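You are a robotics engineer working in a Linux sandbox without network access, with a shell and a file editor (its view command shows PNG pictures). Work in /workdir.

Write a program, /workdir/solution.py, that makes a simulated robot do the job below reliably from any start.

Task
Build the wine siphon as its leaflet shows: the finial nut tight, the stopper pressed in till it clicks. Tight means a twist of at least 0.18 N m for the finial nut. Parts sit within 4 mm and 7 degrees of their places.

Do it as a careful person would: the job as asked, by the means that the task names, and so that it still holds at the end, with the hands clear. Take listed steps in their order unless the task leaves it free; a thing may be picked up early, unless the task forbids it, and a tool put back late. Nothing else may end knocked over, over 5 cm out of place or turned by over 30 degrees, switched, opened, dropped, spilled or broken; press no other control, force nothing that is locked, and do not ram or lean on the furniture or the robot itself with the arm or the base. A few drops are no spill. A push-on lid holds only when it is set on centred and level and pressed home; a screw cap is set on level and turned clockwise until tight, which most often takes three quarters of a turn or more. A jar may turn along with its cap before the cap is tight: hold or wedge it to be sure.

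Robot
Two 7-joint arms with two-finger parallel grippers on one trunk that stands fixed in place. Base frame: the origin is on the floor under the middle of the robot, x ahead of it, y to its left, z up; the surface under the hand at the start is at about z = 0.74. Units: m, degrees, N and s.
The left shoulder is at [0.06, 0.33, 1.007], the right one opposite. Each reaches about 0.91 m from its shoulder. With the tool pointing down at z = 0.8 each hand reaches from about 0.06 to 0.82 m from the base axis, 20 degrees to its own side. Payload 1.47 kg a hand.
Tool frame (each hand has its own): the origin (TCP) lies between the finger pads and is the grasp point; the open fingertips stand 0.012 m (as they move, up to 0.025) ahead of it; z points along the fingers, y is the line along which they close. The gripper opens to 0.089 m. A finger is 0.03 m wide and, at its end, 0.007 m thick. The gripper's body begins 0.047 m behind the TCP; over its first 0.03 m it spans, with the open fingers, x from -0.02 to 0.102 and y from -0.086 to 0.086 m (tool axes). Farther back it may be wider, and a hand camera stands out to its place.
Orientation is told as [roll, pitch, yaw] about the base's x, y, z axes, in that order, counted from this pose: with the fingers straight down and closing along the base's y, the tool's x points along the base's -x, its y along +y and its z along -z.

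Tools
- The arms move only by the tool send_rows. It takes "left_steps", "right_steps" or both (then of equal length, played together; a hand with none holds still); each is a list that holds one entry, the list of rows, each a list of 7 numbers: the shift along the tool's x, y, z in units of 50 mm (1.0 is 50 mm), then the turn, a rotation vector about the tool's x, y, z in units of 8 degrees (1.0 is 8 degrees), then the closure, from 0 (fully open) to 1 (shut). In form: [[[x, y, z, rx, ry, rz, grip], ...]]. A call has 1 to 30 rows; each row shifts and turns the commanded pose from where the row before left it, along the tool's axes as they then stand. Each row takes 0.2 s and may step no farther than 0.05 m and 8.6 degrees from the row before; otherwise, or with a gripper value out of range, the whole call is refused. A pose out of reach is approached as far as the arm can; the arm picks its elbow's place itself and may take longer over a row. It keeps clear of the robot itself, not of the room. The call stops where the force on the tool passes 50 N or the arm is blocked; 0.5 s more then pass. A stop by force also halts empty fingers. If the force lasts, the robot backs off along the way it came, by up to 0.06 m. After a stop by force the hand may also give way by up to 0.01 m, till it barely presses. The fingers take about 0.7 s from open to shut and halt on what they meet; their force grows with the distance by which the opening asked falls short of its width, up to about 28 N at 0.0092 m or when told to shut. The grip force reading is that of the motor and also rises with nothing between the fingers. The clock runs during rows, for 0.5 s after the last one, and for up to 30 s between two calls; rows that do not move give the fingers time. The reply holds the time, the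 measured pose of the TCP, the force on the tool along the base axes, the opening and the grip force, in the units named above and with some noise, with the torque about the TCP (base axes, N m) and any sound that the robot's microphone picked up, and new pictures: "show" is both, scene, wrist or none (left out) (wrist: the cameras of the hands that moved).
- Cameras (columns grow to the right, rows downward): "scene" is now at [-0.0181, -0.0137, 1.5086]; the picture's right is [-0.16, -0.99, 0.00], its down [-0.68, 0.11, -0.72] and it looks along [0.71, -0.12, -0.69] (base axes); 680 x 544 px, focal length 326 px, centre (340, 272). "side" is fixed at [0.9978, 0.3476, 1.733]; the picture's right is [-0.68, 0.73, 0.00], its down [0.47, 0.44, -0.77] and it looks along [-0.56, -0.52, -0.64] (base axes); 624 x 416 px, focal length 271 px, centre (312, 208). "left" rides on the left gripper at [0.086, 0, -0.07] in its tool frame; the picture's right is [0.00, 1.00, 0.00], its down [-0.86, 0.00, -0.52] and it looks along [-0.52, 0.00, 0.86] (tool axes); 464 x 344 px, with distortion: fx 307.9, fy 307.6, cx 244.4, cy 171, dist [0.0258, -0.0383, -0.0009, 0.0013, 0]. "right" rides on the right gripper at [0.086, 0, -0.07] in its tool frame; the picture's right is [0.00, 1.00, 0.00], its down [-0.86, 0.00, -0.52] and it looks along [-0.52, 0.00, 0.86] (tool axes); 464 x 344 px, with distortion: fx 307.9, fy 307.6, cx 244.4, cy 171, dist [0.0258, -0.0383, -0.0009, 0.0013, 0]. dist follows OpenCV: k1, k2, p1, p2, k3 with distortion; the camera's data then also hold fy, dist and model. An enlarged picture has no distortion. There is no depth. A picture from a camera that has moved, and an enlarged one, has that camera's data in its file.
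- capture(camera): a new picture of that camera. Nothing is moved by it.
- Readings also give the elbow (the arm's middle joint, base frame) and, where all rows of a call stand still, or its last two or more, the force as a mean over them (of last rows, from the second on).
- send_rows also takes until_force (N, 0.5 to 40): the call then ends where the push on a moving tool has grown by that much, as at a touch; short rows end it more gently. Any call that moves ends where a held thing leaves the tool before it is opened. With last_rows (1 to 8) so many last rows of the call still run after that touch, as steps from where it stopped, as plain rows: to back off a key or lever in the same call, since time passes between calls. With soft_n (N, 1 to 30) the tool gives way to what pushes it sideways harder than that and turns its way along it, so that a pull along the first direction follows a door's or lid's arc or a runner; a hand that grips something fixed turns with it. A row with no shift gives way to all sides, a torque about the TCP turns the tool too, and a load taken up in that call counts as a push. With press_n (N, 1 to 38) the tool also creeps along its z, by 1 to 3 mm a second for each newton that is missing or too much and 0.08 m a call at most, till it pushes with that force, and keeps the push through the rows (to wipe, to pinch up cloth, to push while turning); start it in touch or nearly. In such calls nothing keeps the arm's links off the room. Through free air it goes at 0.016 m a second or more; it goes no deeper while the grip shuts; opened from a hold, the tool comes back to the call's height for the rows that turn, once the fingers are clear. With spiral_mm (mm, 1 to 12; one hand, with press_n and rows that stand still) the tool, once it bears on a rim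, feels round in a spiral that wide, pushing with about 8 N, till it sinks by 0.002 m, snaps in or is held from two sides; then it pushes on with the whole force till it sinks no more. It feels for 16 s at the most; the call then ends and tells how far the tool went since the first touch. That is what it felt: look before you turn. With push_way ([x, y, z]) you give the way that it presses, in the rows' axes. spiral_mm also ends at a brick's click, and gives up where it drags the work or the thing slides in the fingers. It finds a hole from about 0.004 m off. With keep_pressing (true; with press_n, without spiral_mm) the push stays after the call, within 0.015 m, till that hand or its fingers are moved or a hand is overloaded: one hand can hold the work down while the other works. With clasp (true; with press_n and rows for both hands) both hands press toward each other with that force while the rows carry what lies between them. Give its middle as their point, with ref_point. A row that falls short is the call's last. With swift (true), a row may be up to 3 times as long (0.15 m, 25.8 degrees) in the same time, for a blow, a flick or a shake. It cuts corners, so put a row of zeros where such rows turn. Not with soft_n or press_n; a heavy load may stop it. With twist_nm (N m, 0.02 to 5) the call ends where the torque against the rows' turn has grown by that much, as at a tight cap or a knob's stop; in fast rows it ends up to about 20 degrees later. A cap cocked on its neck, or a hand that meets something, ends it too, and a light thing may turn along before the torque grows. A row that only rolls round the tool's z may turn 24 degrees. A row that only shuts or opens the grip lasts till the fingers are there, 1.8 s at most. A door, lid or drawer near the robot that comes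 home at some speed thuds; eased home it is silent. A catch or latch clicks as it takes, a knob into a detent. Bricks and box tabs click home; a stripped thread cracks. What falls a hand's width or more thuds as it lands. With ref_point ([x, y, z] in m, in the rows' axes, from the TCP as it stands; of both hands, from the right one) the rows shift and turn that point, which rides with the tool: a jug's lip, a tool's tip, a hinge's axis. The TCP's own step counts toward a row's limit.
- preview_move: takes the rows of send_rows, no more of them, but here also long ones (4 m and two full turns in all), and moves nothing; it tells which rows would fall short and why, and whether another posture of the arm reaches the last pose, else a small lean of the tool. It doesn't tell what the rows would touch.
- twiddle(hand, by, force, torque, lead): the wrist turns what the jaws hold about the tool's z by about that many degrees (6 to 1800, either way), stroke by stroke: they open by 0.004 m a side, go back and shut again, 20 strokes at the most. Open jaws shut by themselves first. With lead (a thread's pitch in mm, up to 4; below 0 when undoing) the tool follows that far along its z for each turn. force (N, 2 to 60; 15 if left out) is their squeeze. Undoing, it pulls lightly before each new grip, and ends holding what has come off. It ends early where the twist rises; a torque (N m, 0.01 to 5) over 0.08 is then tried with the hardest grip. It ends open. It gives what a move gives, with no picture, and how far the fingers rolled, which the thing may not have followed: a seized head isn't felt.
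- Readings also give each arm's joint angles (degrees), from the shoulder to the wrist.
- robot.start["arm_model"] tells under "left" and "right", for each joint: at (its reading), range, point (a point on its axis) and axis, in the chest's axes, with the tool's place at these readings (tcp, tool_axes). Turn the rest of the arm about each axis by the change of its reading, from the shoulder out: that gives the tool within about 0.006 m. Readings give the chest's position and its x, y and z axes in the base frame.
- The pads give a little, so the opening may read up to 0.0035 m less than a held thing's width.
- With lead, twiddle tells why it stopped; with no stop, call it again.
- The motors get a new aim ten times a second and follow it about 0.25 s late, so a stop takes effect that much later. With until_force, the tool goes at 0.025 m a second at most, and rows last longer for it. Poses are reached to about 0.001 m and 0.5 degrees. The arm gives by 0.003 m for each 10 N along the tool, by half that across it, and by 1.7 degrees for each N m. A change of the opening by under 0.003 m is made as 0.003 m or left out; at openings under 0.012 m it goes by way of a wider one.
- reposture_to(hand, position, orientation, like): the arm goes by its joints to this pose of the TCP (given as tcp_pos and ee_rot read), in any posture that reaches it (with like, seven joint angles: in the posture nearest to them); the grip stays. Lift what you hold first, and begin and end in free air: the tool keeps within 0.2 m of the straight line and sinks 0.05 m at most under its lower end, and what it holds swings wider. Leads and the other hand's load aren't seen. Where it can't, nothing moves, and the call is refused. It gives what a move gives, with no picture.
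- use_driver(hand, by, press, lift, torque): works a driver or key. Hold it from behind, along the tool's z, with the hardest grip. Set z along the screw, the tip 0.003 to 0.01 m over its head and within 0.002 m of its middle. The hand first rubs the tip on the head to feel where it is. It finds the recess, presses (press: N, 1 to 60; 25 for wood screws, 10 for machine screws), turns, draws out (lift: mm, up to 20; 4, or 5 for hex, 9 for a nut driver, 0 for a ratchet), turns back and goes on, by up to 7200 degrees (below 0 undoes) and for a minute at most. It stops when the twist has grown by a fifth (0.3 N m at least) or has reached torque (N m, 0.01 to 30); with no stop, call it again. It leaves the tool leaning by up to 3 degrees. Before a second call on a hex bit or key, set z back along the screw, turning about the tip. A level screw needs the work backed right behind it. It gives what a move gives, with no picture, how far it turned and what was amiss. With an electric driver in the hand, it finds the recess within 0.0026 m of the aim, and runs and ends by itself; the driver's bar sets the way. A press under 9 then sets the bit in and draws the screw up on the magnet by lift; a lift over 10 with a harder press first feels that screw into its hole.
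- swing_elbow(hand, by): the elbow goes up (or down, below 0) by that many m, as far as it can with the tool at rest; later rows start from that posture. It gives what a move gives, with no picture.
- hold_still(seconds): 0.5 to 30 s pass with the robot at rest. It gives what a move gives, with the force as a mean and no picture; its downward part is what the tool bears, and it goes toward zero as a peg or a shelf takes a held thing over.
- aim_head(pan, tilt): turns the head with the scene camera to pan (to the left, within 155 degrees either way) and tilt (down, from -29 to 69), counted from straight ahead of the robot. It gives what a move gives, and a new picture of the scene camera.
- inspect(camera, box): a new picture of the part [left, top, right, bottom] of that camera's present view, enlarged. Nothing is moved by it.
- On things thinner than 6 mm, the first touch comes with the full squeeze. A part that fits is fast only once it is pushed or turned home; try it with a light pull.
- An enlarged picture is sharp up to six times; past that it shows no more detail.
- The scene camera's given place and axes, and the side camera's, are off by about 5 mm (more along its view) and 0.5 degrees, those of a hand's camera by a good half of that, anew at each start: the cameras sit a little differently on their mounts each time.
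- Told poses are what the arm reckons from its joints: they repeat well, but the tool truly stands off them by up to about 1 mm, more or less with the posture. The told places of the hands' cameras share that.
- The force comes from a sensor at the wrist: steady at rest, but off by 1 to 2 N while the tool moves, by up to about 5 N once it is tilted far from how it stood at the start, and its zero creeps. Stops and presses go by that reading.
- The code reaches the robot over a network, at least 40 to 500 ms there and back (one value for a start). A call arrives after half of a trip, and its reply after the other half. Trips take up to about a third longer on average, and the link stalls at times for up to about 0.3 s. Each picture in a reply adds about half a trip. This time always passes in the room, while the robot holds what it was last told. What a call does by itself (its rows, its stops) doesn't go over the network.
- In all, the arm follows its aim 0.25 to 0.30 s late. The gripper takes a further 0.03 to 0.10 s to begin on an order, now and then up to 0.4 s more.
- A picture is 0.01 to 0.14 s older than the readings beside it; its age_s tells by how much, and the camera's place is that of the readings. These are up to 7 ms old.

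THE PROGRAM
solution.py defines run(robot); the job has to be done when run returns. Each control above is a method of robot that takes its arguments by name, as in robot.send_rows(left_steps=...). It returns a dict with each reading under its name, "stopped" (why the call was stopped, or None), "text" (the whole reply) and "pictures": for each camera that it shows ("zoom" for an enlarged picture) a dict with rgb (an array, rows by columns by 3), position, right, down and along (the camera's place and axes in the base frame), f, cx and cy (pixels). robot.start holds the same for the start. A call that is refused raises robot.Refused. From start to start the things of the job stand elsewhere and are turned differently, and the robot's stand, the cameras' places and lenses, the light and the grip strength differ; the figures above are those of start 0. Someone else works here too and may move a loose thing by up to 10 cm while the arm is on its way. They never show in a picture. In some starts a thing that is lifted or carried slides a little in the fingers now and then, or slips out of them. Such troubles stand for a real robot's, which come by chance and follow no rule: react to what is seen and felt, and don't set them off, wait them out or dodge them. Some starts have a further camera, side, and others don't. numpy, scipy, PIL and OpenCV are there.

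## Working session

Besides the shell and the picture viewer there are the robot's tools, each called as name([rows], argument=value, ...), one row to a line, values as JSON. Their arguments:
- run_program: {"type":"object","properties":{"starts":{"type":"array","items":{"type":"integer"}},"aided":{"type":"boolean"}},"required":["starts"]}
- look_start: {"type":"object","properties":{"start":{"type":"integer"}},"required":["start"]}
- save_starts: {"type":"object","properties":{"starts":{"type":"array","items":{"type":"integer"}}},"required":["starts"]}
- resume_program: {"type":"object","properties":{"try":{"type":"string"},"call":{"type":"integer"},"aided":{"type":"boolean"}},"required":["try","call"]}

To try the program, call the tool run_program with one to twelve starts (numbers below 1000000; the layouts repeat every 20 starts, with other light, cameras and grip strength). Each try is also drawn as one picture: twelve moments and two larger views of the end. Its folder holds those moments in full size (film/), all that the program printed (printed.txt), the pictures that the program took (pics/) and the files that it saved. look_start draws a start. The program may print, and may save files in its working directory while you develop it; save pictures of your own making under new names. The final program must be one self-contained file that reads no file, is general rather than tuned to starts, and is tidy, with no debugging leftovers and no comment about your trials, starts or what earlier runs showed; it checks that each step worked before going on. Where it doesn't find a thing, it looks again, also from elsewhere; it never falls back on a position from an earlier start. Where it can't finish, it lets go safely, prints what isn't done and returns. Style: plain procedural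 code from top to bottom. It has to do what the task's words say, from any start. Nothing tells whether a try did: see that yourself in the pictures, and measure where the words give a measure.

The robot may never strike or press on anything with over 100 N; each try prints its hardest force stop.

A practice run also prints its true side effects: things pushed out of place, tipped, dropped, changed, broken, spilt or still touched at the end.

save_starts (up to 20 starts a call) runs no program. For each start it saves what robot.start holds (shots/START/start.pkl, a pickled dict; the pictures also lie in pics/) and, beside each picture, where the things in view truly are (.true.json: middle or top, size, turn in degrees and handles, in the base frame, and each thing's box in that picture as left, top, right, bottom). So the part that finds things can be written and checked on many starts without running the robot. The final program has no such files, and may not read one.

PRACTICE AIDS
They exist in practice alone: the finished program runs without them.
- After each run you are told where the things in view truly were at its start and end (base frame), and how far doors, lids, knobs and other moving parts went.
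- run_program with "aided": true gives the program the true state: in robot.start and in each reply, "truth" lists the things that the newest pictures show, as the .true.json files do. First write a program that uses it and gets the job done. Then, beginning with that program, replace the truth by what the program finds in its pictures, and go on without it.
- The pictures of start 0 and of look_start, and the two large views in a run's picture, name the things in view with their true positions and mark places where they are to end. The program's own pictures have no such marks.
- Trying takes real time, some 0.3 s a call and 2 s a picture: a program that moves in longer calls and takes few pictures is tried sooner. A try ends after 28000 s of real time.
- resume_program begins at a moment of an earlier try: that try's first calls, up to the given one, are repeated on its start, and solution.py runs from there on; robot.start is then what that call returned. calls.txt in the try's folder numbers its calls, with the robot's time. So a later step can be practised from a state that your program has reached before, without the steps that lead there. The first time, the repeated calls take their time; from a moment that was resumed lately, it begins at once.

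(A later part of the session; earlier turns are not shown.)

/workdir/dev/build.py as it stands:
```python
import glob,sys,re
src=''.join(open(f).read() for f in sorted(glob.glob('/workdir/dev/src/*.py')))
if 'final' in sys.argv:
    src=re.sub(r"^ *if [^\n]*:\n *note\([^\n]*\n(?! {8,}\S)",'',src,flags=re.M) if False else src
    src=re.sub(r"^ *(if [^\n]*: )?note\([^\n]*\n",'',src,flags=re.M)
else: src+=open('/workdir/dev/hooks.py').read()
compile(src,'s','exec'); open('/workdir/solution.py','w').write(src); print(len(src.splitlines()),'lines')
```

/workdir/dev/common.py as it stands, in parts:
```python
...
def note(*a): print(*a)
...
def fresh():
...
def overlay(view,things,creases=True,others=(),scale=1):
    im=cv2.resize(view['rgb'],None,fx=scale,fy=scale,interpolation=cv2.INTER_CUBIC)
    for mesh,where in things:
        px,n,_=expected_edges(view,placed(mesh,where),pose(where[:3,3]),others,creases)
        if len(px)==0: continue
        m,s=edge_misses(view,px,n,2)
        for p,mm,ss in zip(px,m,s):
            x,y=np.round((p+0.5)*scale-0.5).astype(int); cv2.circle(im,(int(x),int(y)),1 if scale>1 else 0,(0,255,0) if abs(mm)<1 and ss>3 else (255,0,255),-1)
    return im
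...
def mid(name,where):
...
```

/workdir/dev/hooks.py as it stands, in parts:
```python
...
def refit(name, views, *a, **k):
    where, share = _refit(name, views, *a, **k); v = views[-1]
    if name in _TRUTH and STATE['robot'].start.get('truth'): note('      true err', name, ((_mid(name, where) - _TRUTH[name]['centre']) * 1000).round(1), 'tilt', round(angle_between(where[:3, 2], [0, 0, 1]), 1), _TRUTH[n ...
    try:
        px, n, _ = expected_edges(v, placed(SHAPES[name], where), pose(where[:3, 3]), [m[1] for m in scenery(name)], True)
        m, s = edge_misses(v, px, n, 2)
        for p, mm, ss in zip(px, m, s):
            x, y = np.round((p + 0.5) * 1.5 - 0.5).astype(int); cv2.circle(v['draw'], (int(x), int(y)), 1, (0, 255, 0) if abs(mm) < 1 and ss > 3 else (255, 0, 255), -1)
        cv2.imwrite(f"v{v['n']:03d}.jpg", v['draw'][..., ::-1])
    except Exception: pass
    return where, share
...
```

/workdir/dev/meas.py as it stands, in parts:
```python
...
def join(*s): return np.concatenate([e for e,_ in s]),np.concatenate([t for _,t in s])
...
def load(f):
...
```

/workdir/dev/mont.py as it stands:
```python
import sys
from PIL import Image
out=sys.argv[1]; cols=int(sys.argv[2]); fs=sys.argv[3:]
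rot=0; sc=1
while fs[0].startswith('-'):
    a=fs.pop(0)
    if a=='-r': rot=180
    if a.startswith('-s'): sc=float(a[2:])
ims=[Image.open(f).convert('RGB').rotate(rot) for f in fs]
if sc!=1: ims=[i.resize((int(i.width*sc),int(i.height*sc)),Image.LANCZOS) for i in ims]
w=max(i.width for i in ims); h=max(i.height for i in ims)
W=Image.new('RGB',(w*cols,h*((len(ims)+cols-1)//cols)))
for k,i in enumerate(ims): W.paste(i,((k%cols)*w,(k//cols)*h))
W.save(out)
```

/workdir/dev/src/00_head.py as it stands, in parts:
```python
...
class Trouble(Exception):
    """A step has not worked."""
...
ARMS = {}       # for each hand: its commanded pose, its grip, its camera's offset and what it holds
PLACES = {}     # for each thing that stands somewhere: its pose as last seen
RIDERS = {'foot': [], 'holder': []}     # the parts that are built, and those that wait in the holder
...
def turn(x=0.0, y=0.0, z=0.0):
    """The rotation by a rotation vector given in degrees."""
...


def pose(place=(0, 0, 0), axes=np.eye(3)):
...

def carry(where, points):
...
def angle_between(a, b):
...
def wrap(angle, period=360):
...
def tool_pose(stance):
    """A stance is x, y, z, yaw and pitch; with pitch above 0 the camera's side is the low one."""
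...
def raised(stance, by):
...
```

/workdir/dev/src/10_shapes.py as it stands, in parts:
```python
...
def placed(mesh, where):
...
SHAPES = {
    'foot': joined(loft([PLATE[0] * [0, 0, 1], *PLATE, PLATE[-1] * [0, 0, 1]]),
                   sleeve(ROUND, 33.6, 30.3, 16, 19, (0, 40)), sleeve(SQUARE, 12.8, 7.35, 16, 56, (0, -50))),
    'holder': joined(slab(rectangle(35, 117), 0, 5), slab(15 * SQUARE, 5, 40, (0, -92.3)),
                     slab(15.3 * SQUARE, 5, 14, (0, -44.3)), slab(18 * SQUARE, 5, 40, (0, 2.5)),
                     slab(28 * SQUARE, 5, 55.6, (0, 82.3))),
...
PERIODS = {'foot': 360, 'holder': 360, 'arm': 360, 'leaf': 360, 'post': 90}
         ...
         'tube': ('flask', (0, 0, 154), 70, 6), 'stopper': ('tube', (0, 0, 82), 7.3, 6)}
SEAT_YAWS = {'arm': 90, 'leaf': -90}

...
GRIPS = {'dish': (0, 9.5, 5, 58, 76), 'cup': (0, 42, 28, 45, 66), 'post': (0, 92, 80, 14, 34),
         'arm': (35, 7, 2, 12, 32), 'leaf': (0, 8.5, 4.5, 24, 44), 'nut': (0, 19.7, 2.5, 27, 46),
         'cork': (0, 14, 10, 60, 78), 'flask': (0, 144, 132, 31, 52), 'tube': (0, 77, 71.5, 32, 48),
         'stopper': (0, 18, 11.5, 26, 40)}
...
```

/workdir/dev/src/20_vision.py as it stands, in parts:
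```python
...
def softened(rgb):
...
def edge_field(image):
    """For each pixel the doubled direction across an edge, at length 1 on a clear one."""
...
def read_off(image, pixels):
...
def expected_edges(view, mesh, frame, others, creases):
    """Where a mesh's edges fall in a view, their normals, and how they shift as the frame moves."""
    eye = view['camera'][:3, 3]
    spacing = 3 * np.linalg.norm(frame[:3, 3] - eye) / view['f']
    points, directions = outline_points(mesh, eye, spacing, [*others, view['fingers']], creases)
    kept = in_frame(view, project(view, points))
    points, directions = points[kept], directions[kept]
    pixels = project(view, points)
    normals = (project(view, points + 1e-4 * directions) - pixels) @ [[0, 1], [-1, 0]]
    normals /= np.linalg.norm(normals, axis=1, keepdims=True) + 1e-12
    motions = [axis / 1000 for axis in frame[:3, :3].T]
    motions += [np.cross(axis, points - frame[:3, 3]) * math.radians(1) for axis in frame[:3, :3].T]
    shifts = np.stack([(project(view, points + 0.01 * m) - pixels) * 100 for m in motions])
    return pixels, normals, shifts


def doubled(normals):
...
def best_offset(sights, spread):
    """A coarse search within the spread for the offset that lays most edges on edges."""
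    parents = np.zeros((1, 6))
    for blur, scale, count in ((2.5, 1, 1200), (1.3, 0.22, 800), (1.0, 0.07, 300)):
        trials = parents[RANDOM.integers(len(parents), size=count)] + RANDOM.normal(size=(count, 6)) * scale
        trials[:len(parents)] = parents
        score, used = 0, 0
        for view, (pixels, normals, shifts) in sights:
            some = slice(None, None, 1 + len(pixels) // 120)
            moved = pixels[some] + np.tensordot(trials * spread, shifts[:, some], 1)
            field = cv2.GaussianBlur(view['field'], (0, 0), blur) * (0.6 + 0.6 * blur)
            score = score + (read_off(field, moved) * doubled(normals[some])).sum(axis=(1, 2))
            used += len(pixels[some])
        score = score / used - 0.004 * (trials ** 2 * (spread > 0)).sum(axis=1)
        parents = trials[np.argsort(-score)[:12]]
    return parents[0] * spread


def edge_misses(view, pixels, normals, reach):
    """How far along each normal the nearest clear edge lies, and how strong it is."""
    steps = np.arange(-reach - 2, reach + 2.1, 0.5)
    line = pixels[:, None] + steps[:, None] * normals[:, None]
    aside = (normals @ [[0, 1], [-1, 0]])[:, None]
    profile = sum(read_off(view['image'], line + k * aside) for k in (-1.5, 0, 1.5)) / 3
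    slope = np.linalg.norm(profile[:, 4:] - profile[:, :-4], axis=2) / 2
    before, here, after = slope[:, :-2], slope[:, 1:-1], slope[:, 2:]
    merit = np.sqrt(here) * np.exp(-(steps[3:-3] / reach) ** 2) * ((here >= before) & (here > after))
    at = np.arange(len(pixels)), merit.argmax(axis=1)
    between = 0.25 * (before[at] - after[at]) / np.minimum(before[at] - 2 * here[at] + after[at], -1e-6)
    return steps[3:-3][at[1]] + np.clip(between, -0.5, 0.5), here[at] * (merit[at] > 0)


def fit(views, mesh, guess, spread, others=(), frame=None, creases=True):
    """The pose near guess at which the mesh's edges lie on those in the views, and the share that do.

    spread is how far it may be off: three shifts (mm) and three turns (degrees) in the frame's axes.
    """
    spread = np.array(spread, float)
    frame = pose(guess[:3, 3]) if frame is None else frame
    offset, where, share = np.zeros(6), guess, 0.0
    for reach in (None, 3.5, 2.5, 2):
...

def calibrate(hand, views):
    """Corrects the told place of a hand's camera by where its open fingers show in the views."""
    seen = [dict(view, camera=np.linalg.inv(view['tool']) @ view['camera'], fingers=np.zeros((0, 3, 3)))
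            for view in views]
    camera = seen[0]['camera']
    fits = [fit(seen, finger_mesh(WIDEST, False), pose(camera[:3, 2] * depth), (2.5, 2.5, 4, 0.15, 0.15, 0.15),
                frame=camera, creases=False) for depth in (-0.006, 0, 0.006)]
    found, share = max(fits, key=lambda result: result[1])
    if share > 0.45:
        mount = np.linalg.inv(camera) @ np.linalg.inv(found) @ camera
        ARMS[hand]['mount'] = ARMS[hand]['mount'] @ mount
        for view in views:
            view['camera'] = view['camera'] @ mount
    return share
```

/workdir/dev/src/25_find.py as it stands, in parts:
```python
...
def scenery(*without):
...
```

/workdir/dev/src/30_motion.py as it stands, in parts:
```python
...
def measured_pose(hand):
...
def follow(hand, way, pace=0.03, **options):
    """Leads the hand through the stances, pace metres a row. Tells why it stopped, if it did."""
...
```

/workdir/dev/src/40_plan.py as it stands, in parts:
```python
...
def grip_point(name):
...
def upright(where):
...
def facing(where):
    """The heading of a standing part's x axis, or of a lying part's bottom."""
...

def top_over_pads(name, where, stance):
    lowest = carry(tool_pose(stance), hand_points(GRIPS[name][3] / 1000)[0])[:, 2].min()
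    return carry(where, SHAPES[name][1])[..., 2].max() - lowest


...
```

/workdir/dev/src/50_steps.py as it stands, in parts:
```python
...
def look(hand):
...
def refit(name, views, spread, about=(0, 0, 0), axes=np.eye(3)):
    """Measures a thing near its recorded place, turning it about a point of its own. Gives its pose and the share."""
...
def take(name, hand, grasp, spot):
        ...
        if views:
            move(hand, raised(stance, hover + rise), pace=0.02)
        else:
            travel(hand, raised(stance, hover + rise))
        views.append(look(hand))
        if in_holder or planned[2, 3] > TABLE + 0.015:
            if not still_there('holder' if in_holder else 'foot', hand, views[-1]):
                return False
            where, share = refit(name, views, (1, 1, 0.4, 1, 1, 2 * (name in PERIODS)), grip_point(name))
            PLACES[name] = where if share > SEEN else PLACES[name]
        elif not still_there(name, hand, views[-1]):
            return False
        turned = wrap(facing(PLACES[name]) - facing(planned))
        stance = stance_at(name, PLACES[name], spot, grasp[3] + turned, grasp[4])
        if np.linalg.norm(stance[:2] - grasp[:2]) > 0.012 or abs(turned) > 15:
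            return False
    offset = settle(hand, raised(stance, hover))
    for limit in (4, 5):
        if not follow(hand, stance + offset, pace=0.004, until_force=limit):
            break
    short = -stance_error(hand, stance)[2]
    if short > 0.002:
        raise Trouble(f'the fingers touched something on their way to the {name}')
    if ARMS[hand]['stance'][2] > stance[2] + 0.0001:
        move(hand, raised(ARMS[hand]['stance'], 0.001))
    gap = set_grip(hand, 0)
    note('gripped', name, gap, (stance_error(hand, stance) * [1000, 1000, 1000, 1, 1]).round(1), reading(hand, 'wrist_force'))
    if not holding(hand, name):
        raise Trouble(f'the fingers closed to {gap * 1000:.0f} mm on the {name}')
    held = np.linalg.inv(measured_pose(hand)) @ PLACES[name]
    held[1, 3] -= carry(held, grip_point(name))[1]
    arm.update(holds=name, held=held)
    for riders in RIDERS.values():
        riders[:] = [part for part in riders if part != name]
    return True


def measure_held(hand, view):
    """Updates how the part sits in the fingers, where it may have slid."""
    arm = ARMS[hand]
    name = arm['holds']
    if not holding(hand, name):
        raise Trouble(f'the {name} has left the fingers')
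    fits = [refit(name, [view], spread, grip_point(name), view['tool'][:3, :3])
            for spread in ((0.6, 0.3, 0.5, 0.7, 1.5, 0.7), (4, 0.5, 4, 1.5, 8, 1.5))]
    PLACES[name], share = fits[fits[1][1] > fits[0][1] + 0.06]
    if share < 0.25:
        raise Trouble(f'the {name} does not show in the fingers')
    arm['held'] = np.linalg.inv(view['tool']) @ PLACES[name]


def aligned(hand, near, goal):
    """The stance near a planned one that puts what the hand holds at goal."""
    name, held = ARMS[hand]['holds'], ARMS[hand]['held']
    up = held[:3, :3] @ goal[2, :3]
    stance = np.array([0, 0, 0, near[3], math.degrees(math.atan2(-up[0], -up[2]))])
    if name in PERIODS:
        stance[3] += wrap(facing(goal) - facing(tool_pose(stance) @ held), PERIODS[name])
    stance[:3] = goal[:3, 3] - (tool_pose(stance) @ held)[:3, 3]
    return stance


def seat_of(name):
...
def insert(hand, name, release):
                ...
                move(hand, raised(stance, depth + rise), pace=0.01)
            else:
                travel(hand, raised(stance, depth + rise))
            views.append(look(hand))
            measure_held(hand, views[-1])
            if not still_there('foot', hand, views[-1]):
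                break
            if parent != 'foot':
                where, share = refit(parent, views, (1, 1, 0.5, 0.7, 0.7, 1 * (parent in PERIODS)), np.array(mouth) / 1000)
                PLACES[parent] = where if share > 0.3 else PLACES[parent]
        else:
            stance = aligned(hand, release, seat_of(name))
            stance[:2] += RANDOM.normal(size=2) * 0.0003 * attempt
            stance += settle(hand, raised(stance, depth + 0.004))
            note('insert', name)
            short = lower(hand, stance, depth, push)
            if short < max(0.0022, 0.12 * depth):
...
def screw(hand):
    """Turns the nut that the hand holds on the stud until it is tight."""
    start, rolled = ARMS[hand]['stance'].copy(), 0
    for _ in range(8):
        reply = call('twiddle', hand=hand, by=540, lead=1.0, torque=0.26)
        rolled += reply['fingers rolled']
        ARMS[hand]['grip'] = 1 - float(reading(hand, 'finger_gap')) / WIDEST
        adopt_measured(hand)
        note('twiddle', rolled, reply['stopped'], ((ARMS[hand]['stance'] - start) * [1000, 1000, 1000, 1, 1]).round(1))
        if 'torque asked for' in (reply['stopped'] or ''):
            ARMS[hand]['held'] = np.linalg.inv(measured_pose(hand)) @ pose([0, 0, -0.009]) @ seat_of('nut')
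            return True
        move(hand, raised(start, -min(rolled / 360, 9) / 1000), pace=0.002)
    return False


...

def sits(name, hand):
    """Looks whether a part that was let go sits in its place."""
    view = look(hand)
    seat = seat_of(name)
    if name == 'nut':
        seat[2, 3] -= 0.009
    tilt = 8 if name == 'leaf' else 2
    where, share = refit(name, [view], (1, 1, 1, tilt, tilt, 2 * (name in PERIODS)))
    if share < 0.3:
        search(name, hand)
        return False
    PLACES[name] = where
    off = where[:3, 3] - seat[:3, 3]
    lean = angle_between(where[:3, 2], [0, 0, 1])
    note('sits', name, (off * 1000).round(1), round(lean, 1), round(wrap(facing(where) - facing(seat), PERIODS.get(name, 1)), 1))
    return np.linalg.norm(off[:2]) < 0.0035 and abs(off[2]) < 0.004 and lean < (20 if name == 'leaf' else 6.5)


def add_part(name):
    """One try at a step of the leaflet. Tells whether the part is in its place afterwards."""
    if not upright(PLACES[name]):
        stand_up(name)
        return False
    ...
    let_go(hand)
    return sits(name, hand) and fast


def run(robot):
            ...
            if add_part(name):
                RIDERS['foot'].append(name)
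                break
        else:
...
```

```bash
cd /workdir; wc -l dev/src/*; cut -c1-170 runs/014_start2/log.txt | head -110
```

```text
   66 dev/src/00_head.py
  131 dev/src/10_shapes.py
  168 dev/src/20_vision.py
  236 dev/src/25_find.py
  106 dev/src/30_motion.py
  122 dev/src/40_plan.py
  423 dev/src/50_steps.py
 1252 total
  44.7 L8 find foot [[1.1, 0.72], [0.79, 0.5], [0.75, 0.48]] [ 0.5302 -0.0899  0.74  ]
  44.7 L8 find holder [[1.03, 0.69], [0.7, 0.37], [0.42, 0.19]] [0.5167 0.2217 0.74  ]
  44.7 L8 find cork [[1.42, 0.78], [0.85, 0.47], [0.69, 0.37]] [ 0.4532 -0.4983  0.74  ]
  44.7 L8 find arm [[1.18, 0.74], [0.87, 0.54], [0.85, 0.53]] [ 0.3967 -0.1771  0.74  ]
  44.7 L8 find cup [[1.09, 0.59], [0.72, 0.41], [0.63, 0.38]] [0.4242 0.2459 0.74  ]
  44.7 L8 find leaf [[0.99, 0.59], [0.54, 0.14], [0.3, -0.0]] [ 0.4129 -0.0655  0.74  ]
  44.7 L8 find dish [[0.94, 0.56], [0.44, 0.23], [0.44, 0.2]] [0.3536 0.1269 0.74  ]
  44.7 L8 find nut [[0.9, 0.48], [0.76, 0.44], [0.71, 0.29]] [ 0.5066 -0.3963  0.7534]
  44.7 L8 plan dish left [ 0.351  0.126  0.767 30.     0.   ] [ 0.528 -0.051  0.783 29.97   0.   ] [-2.5  0.  17.2]
  71.7 L9 refit dish 0.87 [ 0.5 -0.7  0. ] [0. 0. 0.]
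  71.7 L9       true err dish [0.1 0.2 0. ] tilt 0.0 0
  74.3 L10 refit dish 0.81 [-0.1 -0.3  0. ] [0. 0. 0.]
  74.3 L10       true err dish [ 0.  -0.1  0. ] tilt 0.0 0
  81.0 L10 gripped dish 0.0571 [ 0.1  0.5 -0.8 -0.  -0.1] [-0.2  0.  -0.2]
  87.2 L11 refit dish 0.74 [ 0.3  0.3 -0.7] [-0.2  0.2 -0. ]
  87.2 L11       true err dish [ 0.7  1.1 -1.3] tilt 0.2 0
  87.2 L11 refit dish 0.74 [ 0.5  0.5 -1.1] [-0.  -0.1  0. ]
  87.2 L11       true err dish [ 0.9  1.2 -1.6] tilt 0.2 0
  87.2 L11 refit foot 0.69 [-0.1  1.2  0. ] [ 0.   0.  -0.2]
  87.2 L11       true err foot [0.1 1.3 0. ] tilt 0.0 0
  90.1 L12 refit dish 0.72 [0.4 0.1 0.1] [ 0.1 -0.2  0. ]
  90.1 L12       true err dish [ 1.1  1.2 -1. ] tilt 0.4 0
  90.1 L12 refit dish 0.72 [0.4 0.1 0.1] [ 0.1 -0.2  0. ]
  90.1 L12       true err dish [ 1.2  1.2 -1. ] tilt 0.5 0
  90.1 L12 refit foot 0.63 [ 0.3 -0.2  0. ] [0.  0.  0.1]
  90.1 L12       true err foot [0.4 1.1 0. ] tilt 0.0 0
  92.3 L12 insert dish
  94.8 L12 lower 3 False -0.6 [ 0.2 -0.4  0.3]
  98.3 L13 refit dish 0.9 [-0.8  0.2 -0.6] [0.2 0.3 0. ]
  98.3 L13       true err dish [ 0.9  0.4 -1.2] tilt 0.2 0
  98.3 L13 sits dish [-0.6  0.3 -1.2] 0.2 0.1
  98.3 L13 plan cup left [ 0.424  0.246  0.792 45.     0.   ] [ 0.53  -0.049  0.811 44.863  0.   ] [ 0.   0.  10.1]
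 104.0 L14 refit cup 0.75 [-0.1  0.2  0. ] [0. 0. 0.]
 104.0 L14       true err cup [ 0.2  1.  -0.2] tilt 0.0 0
 106.6 L15 refit cup 0.7 [ 0.  -0.4  0. ] [0. 0. 0.]
 106.6 L15       true err cup [ 0.2  0.7 -0.2] tilt 0.0 0
 113.2 L15 gripped cup 0.0456 [-0.6  0.7 -1.2  0.2  0.1] [ 0.   0.2 -0.1]
 121.7 L16 refit cup 0.64 [ 0.3  0.6 -0.5] [ 0.3 -0.4  0. ]
 121.7 L16       true err cup [ 0.4  1.6 -1. ] tilt 0.6 0
 121.7 L16 refit cup 0.66 [ 0.5  0.8 -0.8] [ 0.4 -0.4  0.2]
 121.7 L16       true err cup [ 0.6  1.9 -1.3] tilt 0.6 0
 121.7 L16 refit foot 0.8 [-0.2  0.2  0. ] [ 0.  0. -0.]
 121.7 L16       true err foot [0.3 1.4 0. ] tilt 0.0 0
 121.7 L16 refit dish 0.81 [0. 0. 0.] [ 0.2 -0.1  0. ]
 121.7 L16       true err dish [ 0.8  0.7 -1.2] tilt 0.5 0
 124.7 L17 refit cup 0.67 [ 0.5 -0.  -0.4] [-0.   0.1  0.1]
 124.7 L17       true err cup [ 1.1  2.  -1.8] tilt 0.3 1
 124.7 L17 refit cup 0.67 [ 0.6  0.1 -0.6] [0.  0.1 0.2]
 124.7 L17       true err cup [ 1.2  2.1 -2. ] tilt 0.2 1
 124.7 L17 refit foot 0.74 [0.4 0.1 0. ] [ 0.   0.  -0.1]
 124.7 L17       true err foot [0.6 1.4 0. ] tilt 0.0 0
 124.7 L17 refit dish 0.77 [-0.2 -0.1 -0. ] [-0.   0.1  0. ]
 124.7 L17       true err dish [ 1.   0.7 -1.2] tilt 0.4 0
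 127.1 L17 insert cup
 130.1 L17 lower 3 True 0.3 [0.  0.3 0.9]
 133.8 L18 refit cup 0.73 [-0.5  0.2  0. ] [0.7 0.  0. ]
 133.8 L18       true err cup [ 0.9  0.9 -1.1] tilt 0.7 0
 133.8 L18 sits cup [ 0.  -0.5  0.3] 0.7 0.4
 139.9 L18 plan post right [  0.51    0.13    0.85  -94.486   0.   ] [  0.53   -0.139   0.861 -90.319   0.   ] [ 0.   0.  13.5]
 145.7 L19 refit holder 0.68 [-0.9 -1.4  0. ] [0. 0. 0.]
 145.7 L19       true err holder [-1.2 -0.7 -0.2] tilt 0.0 0
 145.7 L19 refit post 0.67 [ 0.2  0.4 -0.1] [-0.9  0.3  0.1]
 145.7 L19       true err post [-1.3 -0.7 -0.6] tilt 1.0 0
 148.5 L20 refit holder 0.64 [0.2 0.  0. ] [0. 0. 0.]
 148.5 L20       true err holder [-1.  -0.7 -0.2] tilt 0.0 0
 148.5 L20 refit post 0.68 [-0.1 -0.1 -0.5] [-1.   0.3 -0.7]
 148.5 L20       true err post [-1.2 -1.3 -1.1] tilt 2.1 0
 160.5 L20 gripped post 0.014 [ 0.3  0.1 -1.2 -0.1  0. ] [ 0.   0.8 -0.1]
 167.7 L21 refit post 0.72 [-0.3 -0.1 -0.9] [ 0.8 -0.6 -0. ]
 167.7 L21       true err post [-0.3  0.2 -0.6] tilt 0.9 2
 167.7 L21 refit post 0.83 [-0.3 -3.7 -4.7] [ 2.2 -0.6  0.3]
 167.7 L21       true err post [-0.3 -2.7 -4.3] tilt 2.3 2
 167.7 L21 refit foot 0.72 [-1.8 -1.7  0. ] [0.  0.  0.2]
 167.7 L21       true err foot [-1.2 -0.3  0. ] tilt 0.0 0
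 170.6 L22 refit post 0.86 [ 0.2  0.1 -0.3] [0. 0. 0.]
 170.6 L22       true err post [-0.1 -3.4 -4.3] tilt 0.1 0
 170.6 L22 refit post 0.86 [ 0.2 -0.3 -0.6] [0.2 0.  0.1]
 170.6 L22       true err post [-0.1 -3.7 -4.6] tilt 0.2 0
 170.6 L22 refit foot 0.66 [0.3 0.2 0. ] [0.  0.  0.1]
 170.6 L22       true err foot [-0.9 -0.1  0. ] tilt 0.0 0
 172.9 L22 insert post
 175.2 L22 lower 3 True 35.6 [-0.1  0.   0.1]
 176.6 L22 lower 3.5 True 35.6 [-0.5 -0.1  1.9]
 178.2 L22 lower 6.75 True 35.6 [-0.3 -0.2  2.4]
 180.0 L22 lower 10 True 35.5 [-0.6 -0.4  1.8]
 184.4 L23 refit post 0.83 [-0.2  0.  -0.3] [-0.2  0.3  0. ]
 184.4 L23       true err post [-0.4 -2.9 -5.1] tilt 0.4 0
 184.4 L23 refit post 0.84 [-0.2 -0.4 -0.7] [ 0.   0.3 -0.1]
 184.4 L23       true err post [-0.4 -3.3 -5.5] tilt 0.4 0
 184.4 L23 refit foot 0.71 [-0.4  0.   0. ] [ 0.  0. -0.]
 184.4 L23       true err foot [-1.3 -0.   0. ] tilt 0.0 0
 187.2 L24 refit post 0.84 [ 0.3 -0.3  0.2] [ 0.3 -0.1 -0.1]
 187.2 L24       true err post [-0.  -3.  -4.8] tilt 0.4 0
 187.2 L24 refit post 0.83 [ 0.3 -0.4  0.1] [ 0.4 -0.1 -0.3]
 187.2 L24       true err post [-0.  -3.1 -4.9] tilt 0.4 0
 187.2 L24 refit foot 0.66 [0.5 0.  0. ] [0.  0.  0.2]
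 187.2 L24       true err foot [-0.8 -0.   0. ] tilt 0.0 0
 189.4 L24 insert post
 191.7 L24 lower 3 True 35.2 [0.1 0.3 1.8]
 193.2 L24 lower 3.5 True 35.2 [0.4 0.  2.1]
 194.8 L24 lower 6.75 True 35.2 [0.1 0.4 1.8]
 196.6 L24 lower 10 True 35.2 [-0.1  0.5  1.7]
 201.4 L25 refit post 0.84 [-0.2  0.2 -0.3] [-0.2  0.3  0.1]
 201.4 L25       true err post [ 0.3 -2.9 -4.8] tilt 0.6 1
 201.4 L25 refit post 0.83 [-0.2  0.  -0.5] [-0.1  0.3  0.1]
 201.4 L25       true err post [ 0.3 -3.  -5. ] tilt 0.6 1
 201.4 L25 refit foot 0.7 [-0.3  0.   0. ] [ 0.   0.  -0.1]
 201.4 L25       true err foot [-1.2  0.   0. ] tilt 0.0 0
 204.3 L26 refit post 0.83 [ 0.3 -0.3  0.2] [ 0.5 -0.1 -0.2]
 204.3 L26       true err post [-0.1 -3.  -5. ] tilt 0.6 1
```

```bash
cd /workdir/runs/014_start2; python3 ../../dev/mont.py /tmp/a.png 3 v010.jpg v012.jpg v017.jpg v020.jpg v021.jpg v022.jpg
```

```text
(no output)
```

View /tmp/a.png

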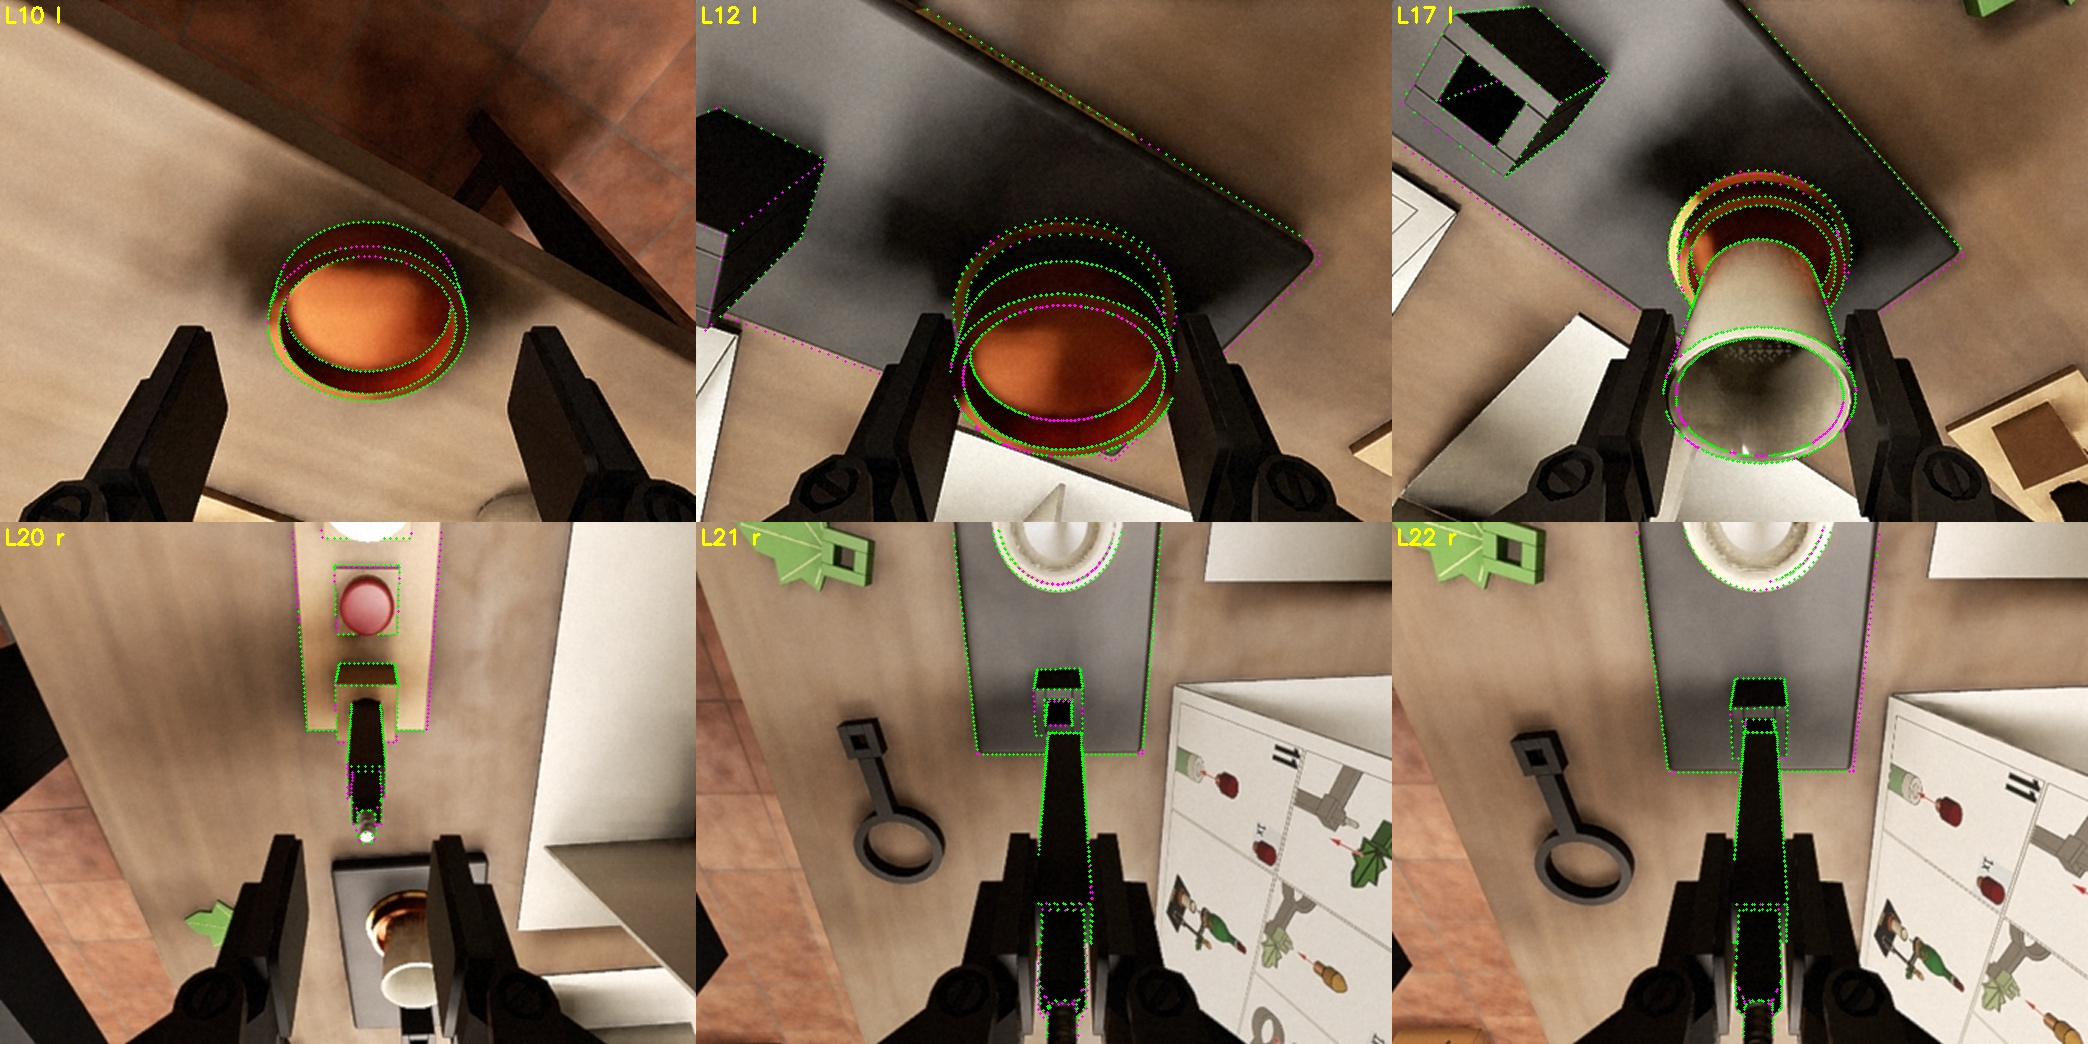

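```bash
cd /workdir/dev; cat >> common.py <<'E'
def load_look(f):
    p=pickle.load(open(f,'rb')); v=p['view']; v['image']=softened(v['rgb']); v['field']=edge_field(v['image'])
    PLACES.clear(); PLACES.update(p['places']); RIDERS.update(p['riders']); return v,p
E
cat > t_bias.py <<'E'
exec(open('/workdir/dev/common.py').read())
fresh()
for f,name in (('v021','post'),('v022','post'),('v012','dish'),('v010','dish'),('v017','cup'),('v015','cup'),('v021','foot'),('v016','foot')):
    v,p=load_look(f'/workdir/runs/014_start2/{f}.pkl'); out=[]
    for g in (0.5,1,1.5,2.2):
        v['image']=cv2.GaussianBlur(((v['rgb'].astype(np.float32)+8)/128)**g*90/g,(0,0),0.9)
        w=PLACES[name]; others=[m[1] for m in scenery(name)]
        for _ in range(2): w,s=fit([v],SHAPES[name],w,(4,4,4,1,1,1),others,pose(carry(w,grip_point(name) if name in GRIPS else [0,0,0])))
        e=(mid(name,w)-p['truth'][name]['centre'])*1000; ray=mid(name,w)-v['camera'][:3,3]; ray/=np.linalg.norm(ray)
        out.append(f'g{g}: {s:.2f} ray {e@ray:5.1f}')
    print(f,name,' | '.join(out))
v,p=load_look('/workdir/runs/014_start2/v022.pkl'); print(v['rgb'][170,222:262].mean(1).round()); print(v['rgb'][165:175,222:262].mean((0,2)).round())
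E
python3 t_bias.py
```

```text
v021 post g0.5: 0.84 ray   5.3 | g1: 0.84 ray   4.7 | g1.5: 0.84 ray   4.0 | g2.2: 0.83 ray   3.0
v022 post g0.5: 0.86 ray   5.9 | g1: 0.87 ray   5.3 | g1.5: 0.86 ray   4.7 | g2.2: 0.84 ray   3.8
v012 dish g0.5: 0.72 ray   1.9 | g1: 0.72 ray   1.9 | g1.5: 0.71 ray   1.8 | g2.2: 0.69 ray   1.8
v010 dish g0.5: 0.89 ray   1.2 | g1: 0.88 ray   1.2 | g1.5: 0.85 ray   1.1 | g2.2: 0.80 ray   1.0
v017 cup g0.5: 0.68 ray   3.0 | g1: 0.66 ray   3.1 | g1.5: 0.65 ray   3.0 | g2.2: 0.64 ray   3.1
v015 cup g0.5: 0.77 ray   2.3 | g1: 0.75 ray   2.3 | g1.5: 0.72 ray   2.4 | g2.2: 0.69 ray   2.6
v021 foot g0.5: 0.78 ray   2.8 | g1: 0.79 ray   2.7 | g1.5: 0.78 ray   2.6 | g2.2: 0.77 ray   2.3
v016 foot g0.5: 0.85 ray   1.5 | g1: 0.85 ray   1.5 | g1.5: 0.85 ray   1.5 | g2.2: 0.84 ray   1.4
[112. 111. 111. 108. 111. 109. 110. 109. 110. 110.  57.  12.  12.  11.  12.  11.  10.   8.  12.  10.  12.  13.  11.  12.  11.  10.  12.  14.  13.  12.  10.  12.  12.  15.   9.  17.  87. 158. 151.
 148.]
[109. 108. 107. 106. 106. 103. 103. 104. 105. 104.  57.  15.  10.  10.  10.   9.  10.  10.  10.  10.  10.  10.  11.  11.  10.  10.  12.  11.  10.  10.  10.  12.  12.  12.  11.  16.  80. 148. 144.
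 139.]
```

```bash
cd /workdir/dev; tail -1 ../runs/014_start2/log.txt; python3 - <<'E'
s=open('src/20_vision.py').read()
s=s.replace('''    motions += [np.cross(axis, points - frame[:3, 3]) * math.radians(1) for axis in frame[:3, :3].T]
''','''    motions += [np.cross(axis, points - frame[:3, 3]) * math.radians(1) for axis in frame[:3, :3].T]
    motions += [(points - frame[:3, 3]) / 100]
''').replace("and how they shift as the frame moves.","and how they shift as the frame moves or grows.")
s=s.replace("np.tensordot(trials * spread, shifts[:, some], 1)","np.tensordot(trials * spread, shifts[:6, some], 1)")
s=s.replace('''    """How far along each normal the nearest clear edge lies, and how strong it is."""''','''    """How far along each normal the nearest clear edge lies, how strong it is, and how much it brightens."""''')
s=s.replace('''    return steps[3:-3][at[1]] + np.clip(between, -0.5, 0.5), here[at] * (merit[at] > 0)
''','''    behind, ahead = (profile[at[0], at[1] + k].sum(axis=1) for k in (0, 6))
    return (steps[3:-3][at[1]] + np.clip(between, -0.5, 0.5), here[at] * (merit[at] > 0),
            (ahead - behind) / (ahead + behind + 1))
''')
a=s.index("def fit("); b=s.index("def calibrate")
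s=s[:a]+'''def fit(views, mesh, guess, spread, others=(), frame=None, creases=True, size=0.01):
    """The pose near guess at which the mesh's edges lie on those in the views, and the share that do.

    spread is how far it may be off: three shifts (mm) and three turns (degrees) in the frame's axes.
    The mesh's size may be off by the share size, and bright areas may bleed into dark ones.
    """
    spread = np.array([*spread, size * 100], float)
    frame = pose(guess[:3, 3]) if frame is None else frame
    offset, where, share = np.zeros(6), guess, 0.0
    for reach in (None, 3.5, 2.5, 2):
        middle = pose(carry(frame, offset[:3] / 1000), frame[:3, :3])
        sights = [(view, expected_edges(view, placed(mesh, where), middle, others, creases)) for view in views]
        sights = [sight for sight in sights if len(sight[1][0]) >= 12]
        if not sights:
            return guess, 0.0
        if reach is None:
            offset = best_offset(sights, spread[:6])
        else:
            rows, misses, weights, clear = [], [], [], []
            for view, (pixels, normals, shifts) in sights:
                miss, strength, rise = edge_misses(view, pixels, normals, reach)
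                rows.append(np.column_stack([(shifts * normals).sum(axis=2).T * spread, 0.5 * rise]))
                misses.append(miss + 0.7 * rise)
                weights.append(strength ** 2 / (strength ** 2 + 16) * min(1, 60 / len(miss)))
                agrees = read_off(view['field'], (pixels + miss[:, None] * normals)[None])[0] * doubled(normals)
                clear.append(np.clip(agrees.sum(axis=1) * 2, 0, 1))
            rows, misses, weights = np.vstack(rows), np.concatenate(misses), np.concatenate(weights)
            step, pull = np.zeros(8), np.r_[offset / np.maximum(spread[:6], 1e-9), 0, 0]
            for _ in range(6):
                trust = 2 * weights / (1 + ((misses - rows @ step) / (0.3 * reach)) ** 2)
                step = np.linalg.solve(rows.T * trust @ rows + np.eye(8), rows.T @ (trust * misses) - pull)
            share = float(np.mean(np.concatenate(clear) * np.exp(-((misses - rows @ step) / 1.6) ** 2)))
            offset = offset + step[:6] * spread[:6]
        where = frame @ pose(offset[:3] / 1000, turn(*offset[3:])) @ np.linalg.inv(frame) @ guess
    return where, share


'''+s[b:]
s=s.replace("frame=camera, creases=False) for depth","frame=camera, creases=False, size=0) for depth")
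s=s.replace("            view['camera'] = view['camera'] @ mount\n    return share\n","            view['camera'] = view['camera'] @ mount\n    note('mount', hand, round(share, 2), (ARMS[hand]['mount'][:3, 3] * 1000).round(1))\n")
open('src/20_vision.py','w').write(s)

s=open('src/50_steps.py').read()
s=s.replace('''            where, share = refit(name, views, (1, 1, 0.4, 1, 1, 2 * (name in PERIODS)), grip_point(name))
''','''            where, share = refit(name, views, (0.7, 0.7, 0, 0.2, 0.2, name in PERIODS), grip_point(name))
''')
s=s.replace("        if not follow(hand, stance + offset, pace=0.004, until_force=limit):","        if not follow(hand, raised(stance + offset, -0.0006), pace=0.004, until_force=limit):")
s=s.replace('''    held = np.linalg.inv(measured_pose(hand)) @ PLACES[name]
    held[1, 3] -= carry(held, grip_point(name))[1]
    arm.update(holds=name, held=held)
''','''    held = pose(axes=tool_pose(stance)[:3, :3].T @ level(PLACES[name])[:3, :3])
    middle = carry(np.linalg.inv(measured_pose(hand)) @ PLACES[name], grip_point(name))
    held[:3, 3] = middle * [1, 0, 1] - carry(held, grip_point(name))
    arm.update(holds=name, held=held, taken=held)
''')
a=s.index("    fits = [refit(name, [view], spread, grip_point(name)"); b=s.index("def aligned")
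s=s[:a]+'''    PLACES[name] = view['tool'] @ arm['taken']
    fits = [refit(name, [view], spread, grip_point(name), view['tool'][:3, :3])
            for spread in ((0.4, 0.3, 0.4, 0.5, 1, 0.5), (2, 0.5, 4, 1.5, 7, 1.5))]
    slid = fits[1][1] > fits[0][1] + 0.06
    PLACES[name], share = fits[slid]
    if share < 0.25:
        raise Trouble(f'the {name} does not show in the fingers')
    arm['held'] = np.linalg.inv(view['tool']) @ PLACES[name]
    if slid:
        arm['taken'] = arm['held']
    if slid: note('SLID')


'''+s[b:]
s=s.replace("(1, 1, 0.5, 0.7, 0.7, 1 * (parent in PERIODS))","(1, 1, 0, 0.3, 0.3, parent in PERIODS)")
a=s.index("def sits("); b=s.index("def add_part")
s=s[:a]+'''def sits(name, view):
    """Measures a part that was let go, and tells whether it sits in its place."""
    seat = seat_of(name)
    if name == 'nut':
        seat[2, 3] -= THREAD
    tilt = 0.7 if 'nut' in RIDERS['foot'] or name not in ('arm', 'leaf') else 7
    keyed = 3 * (name in PERIODS)
    PLACES[name] = seat @ pose(axes=turn(z=0 if name != 'post' else 90 * round(wrap(facing(PLACES[name]) - facing(seat)) / 90)))
    fits = [refit(name, [view], spread) for spread in ((1, 1, 0.2, tilt, tilt, keyed), (1.5, 1.5, 5, tilt + 3, tilt + 3, keyed))]
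    PLACES[name], share = fits[fits[1][1] > fits[0][1] + 0.06]
    off = PLACES[name][:3, 3] - seat[:3, 3]
    lean = angle_between(PLACES[name][:3, 2], [0, 0, 1])
    note('sits', name, round(share, 2), (off * 1000).round(1), round(lean, 1), round(wrap(facing(PLACES[name]) - facing(seat), PERIODS.get(name, 1)), 1))
    return share > 0.3 and np.linalg.norm(off[:2]) < 0.0035 and abs(off[2]) < 0.004 and lean < 6 + 2 * tilt


'''+s[b:]
s=s.replace("    return sits(name, hand) and fast\n","""    view = look(hand)
    if not (sits(name, view) and fast):
        return False
    RIDERS['foot'].append(name)
    if name == 'nut':
        sits('arm', view), sits('leaf', view)
    return True
""").replace("                RIDERS['foot'].append(name)\n                break","                break")
s=s.replace("pose([0, 0, -0.009])","pose([0, 0, -THREAD])").replace("min(rolled / 360, 9) / 1000","min(rolled / 360000, THREAD)")
open('src/50_steps.py','w').write(s)
s=open('src/10_shapes.py').read()
s=s.replace("SEAT_YAWS =","THREAD = 0.009\nSEAT_YAWS =")
open('src/10_shapes.py','w').write(s)
s=open('src/40_plan.py').read()
s=s.replace('''def top_over_pads''','''def level(where):
    """The pose with its lean taken out: standing straight, or lying flat."""
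    return pose(where[:3, 3], turn(z=facing(where)) @ turn(y=0 if upright(where) else -90))


def top_over_pads''')
open('src/40_plan.py','w').write(s)
for f in ('hooks.py','common.py'):
    s=open(f).read(); s=s.replace("m, s = edge_misses","m, s, _ = edge_misses").replace("m,s=edge_misses","m,s,_=edge_misses"); open(f,'w').write(s)
E
python3 t_cal.py | tail -1; python3 build.py
```

```text
 252.8 L30 END real 408
 [None None None None None None None None None None None None None None None None None None None None None None]]
1316 linesTraceback (most recent call last):
  File "/workdir/dev/t_cal.py", line 13, in <module>
    res=np.array(res); print(res[:,[0,1,2,6]].T); print(res.mean(0),res.std(0),time.time()-t)
                                                        ~~~~~~~~^^^
    ret = umr_sum(arr, axis, dtype, out, keepdims, where=where)
TypeError: unsupported operand type(s) for +: 'NoneType' and 'NoneType'
```

run_program(starts=[2], aided=true)

```text
start 2: the program ran to its end; ended at 415 s after 189 calls; force stops 0; side effects: ws post is still touched; ws leaf is still touched; picture: runs/015_start2/film.png
truly, at the start (base frame, m): copper drip dish middle [0.354, 0.126, 0.747], turned 99.0 degrees; stoneware tasting cup middle [0.424, 0.245, 0.764], turned 48.0 degrees; square iron post middle [0.51, 0.129, 0.813], turned -95.0 degrees; ring arm middle [0.403, -0.231, 0.746], turned 96.0 degrees; iron vine leaf middle [0.389, -0.059, 0.746], turned 163.0 degrees; cork ring middle [0.454, -0.498, 0.749], turned 151.0 degrees; siphon flask middle [0.524, 0.303, 0.823], turned 85.0 degrees; ice tube middle [0.517, 0.223, 0.786], turned 85.0 degrees; finial nut middle [0.508, -0.378, 0.753], turned -90.0 degrees; tube stopper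 middle [0.514, 0.176, 0.757], turned 85.0 degrees; parts holder middle [0.517, 0.221, 0.768], turned -95.0 degrees; siphon foot middle [0.53, -0.09, 0.768], turned -90.0 degrees; tap leaflet middle [0.711, 0.13, 0.873], turned 90.0 degrees; siphon leaflet middle [0.707, -0.348, 0.873], turned -88.0 degrees
truly, at the end (base frame, m): copper drip dish middle [0.53, -0.049, 0.763], turned 99.0 degrees; stoneware tasting cup middle [0.529, -0.049, 0.784], turned 32.0 degrees; square iron post middle [0.531, -0.139, 0.824], turned -90.0 degrees; ring arm middle [0.531, -0.083, 0.86], turned -90.0 degrees; iron vine leaf middle [0.531, -0.164, 0.877], turned -90.0 degrees; cork ring middle [0.454, -0.498, 0.749], turned 151.0 degrees; siphon flask middle [0.524, 0.303, 0.823], turned 85.0 degrees; ice tube middle [0.517, 0.223, 0.786], turned 85.0 degrees; finial nut middle [0.508, -0.104, 0.77], turned -178.0 degrees; tube stopper middle [0.514, 0.176, 0.757], turned 85.0 degrees; siphon foot middle [0.53, -0.09, 0.768], turned -90.0 degrees; siphon leaflet middle [0.707, -0.348, 0.873], turned -88.0 degrees; tap leaflet middle [0.711, 0.13, 0.873], turned 90.0 degrees; parts holder middle [0.517, 0.221, 0.768], turned -95.0 degrees; tap bonnet middle [0.93, -0.18, 0.772], turned 90.0 degrees
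CRASH e "solution.py", line 1242, in add_part
    if not take(name, hand, grasp, spot):
           ~~~~^^^^^^^^^^^^^^^^^^^^^^^^^
  File "solution.py", line 1039, in take
    raise Trouble(f'the fingers closed to {gap * 1000:.0f} mm on the {name}')
<run_path>.Trouble: the fingers closed to 6 mm on the nut
```

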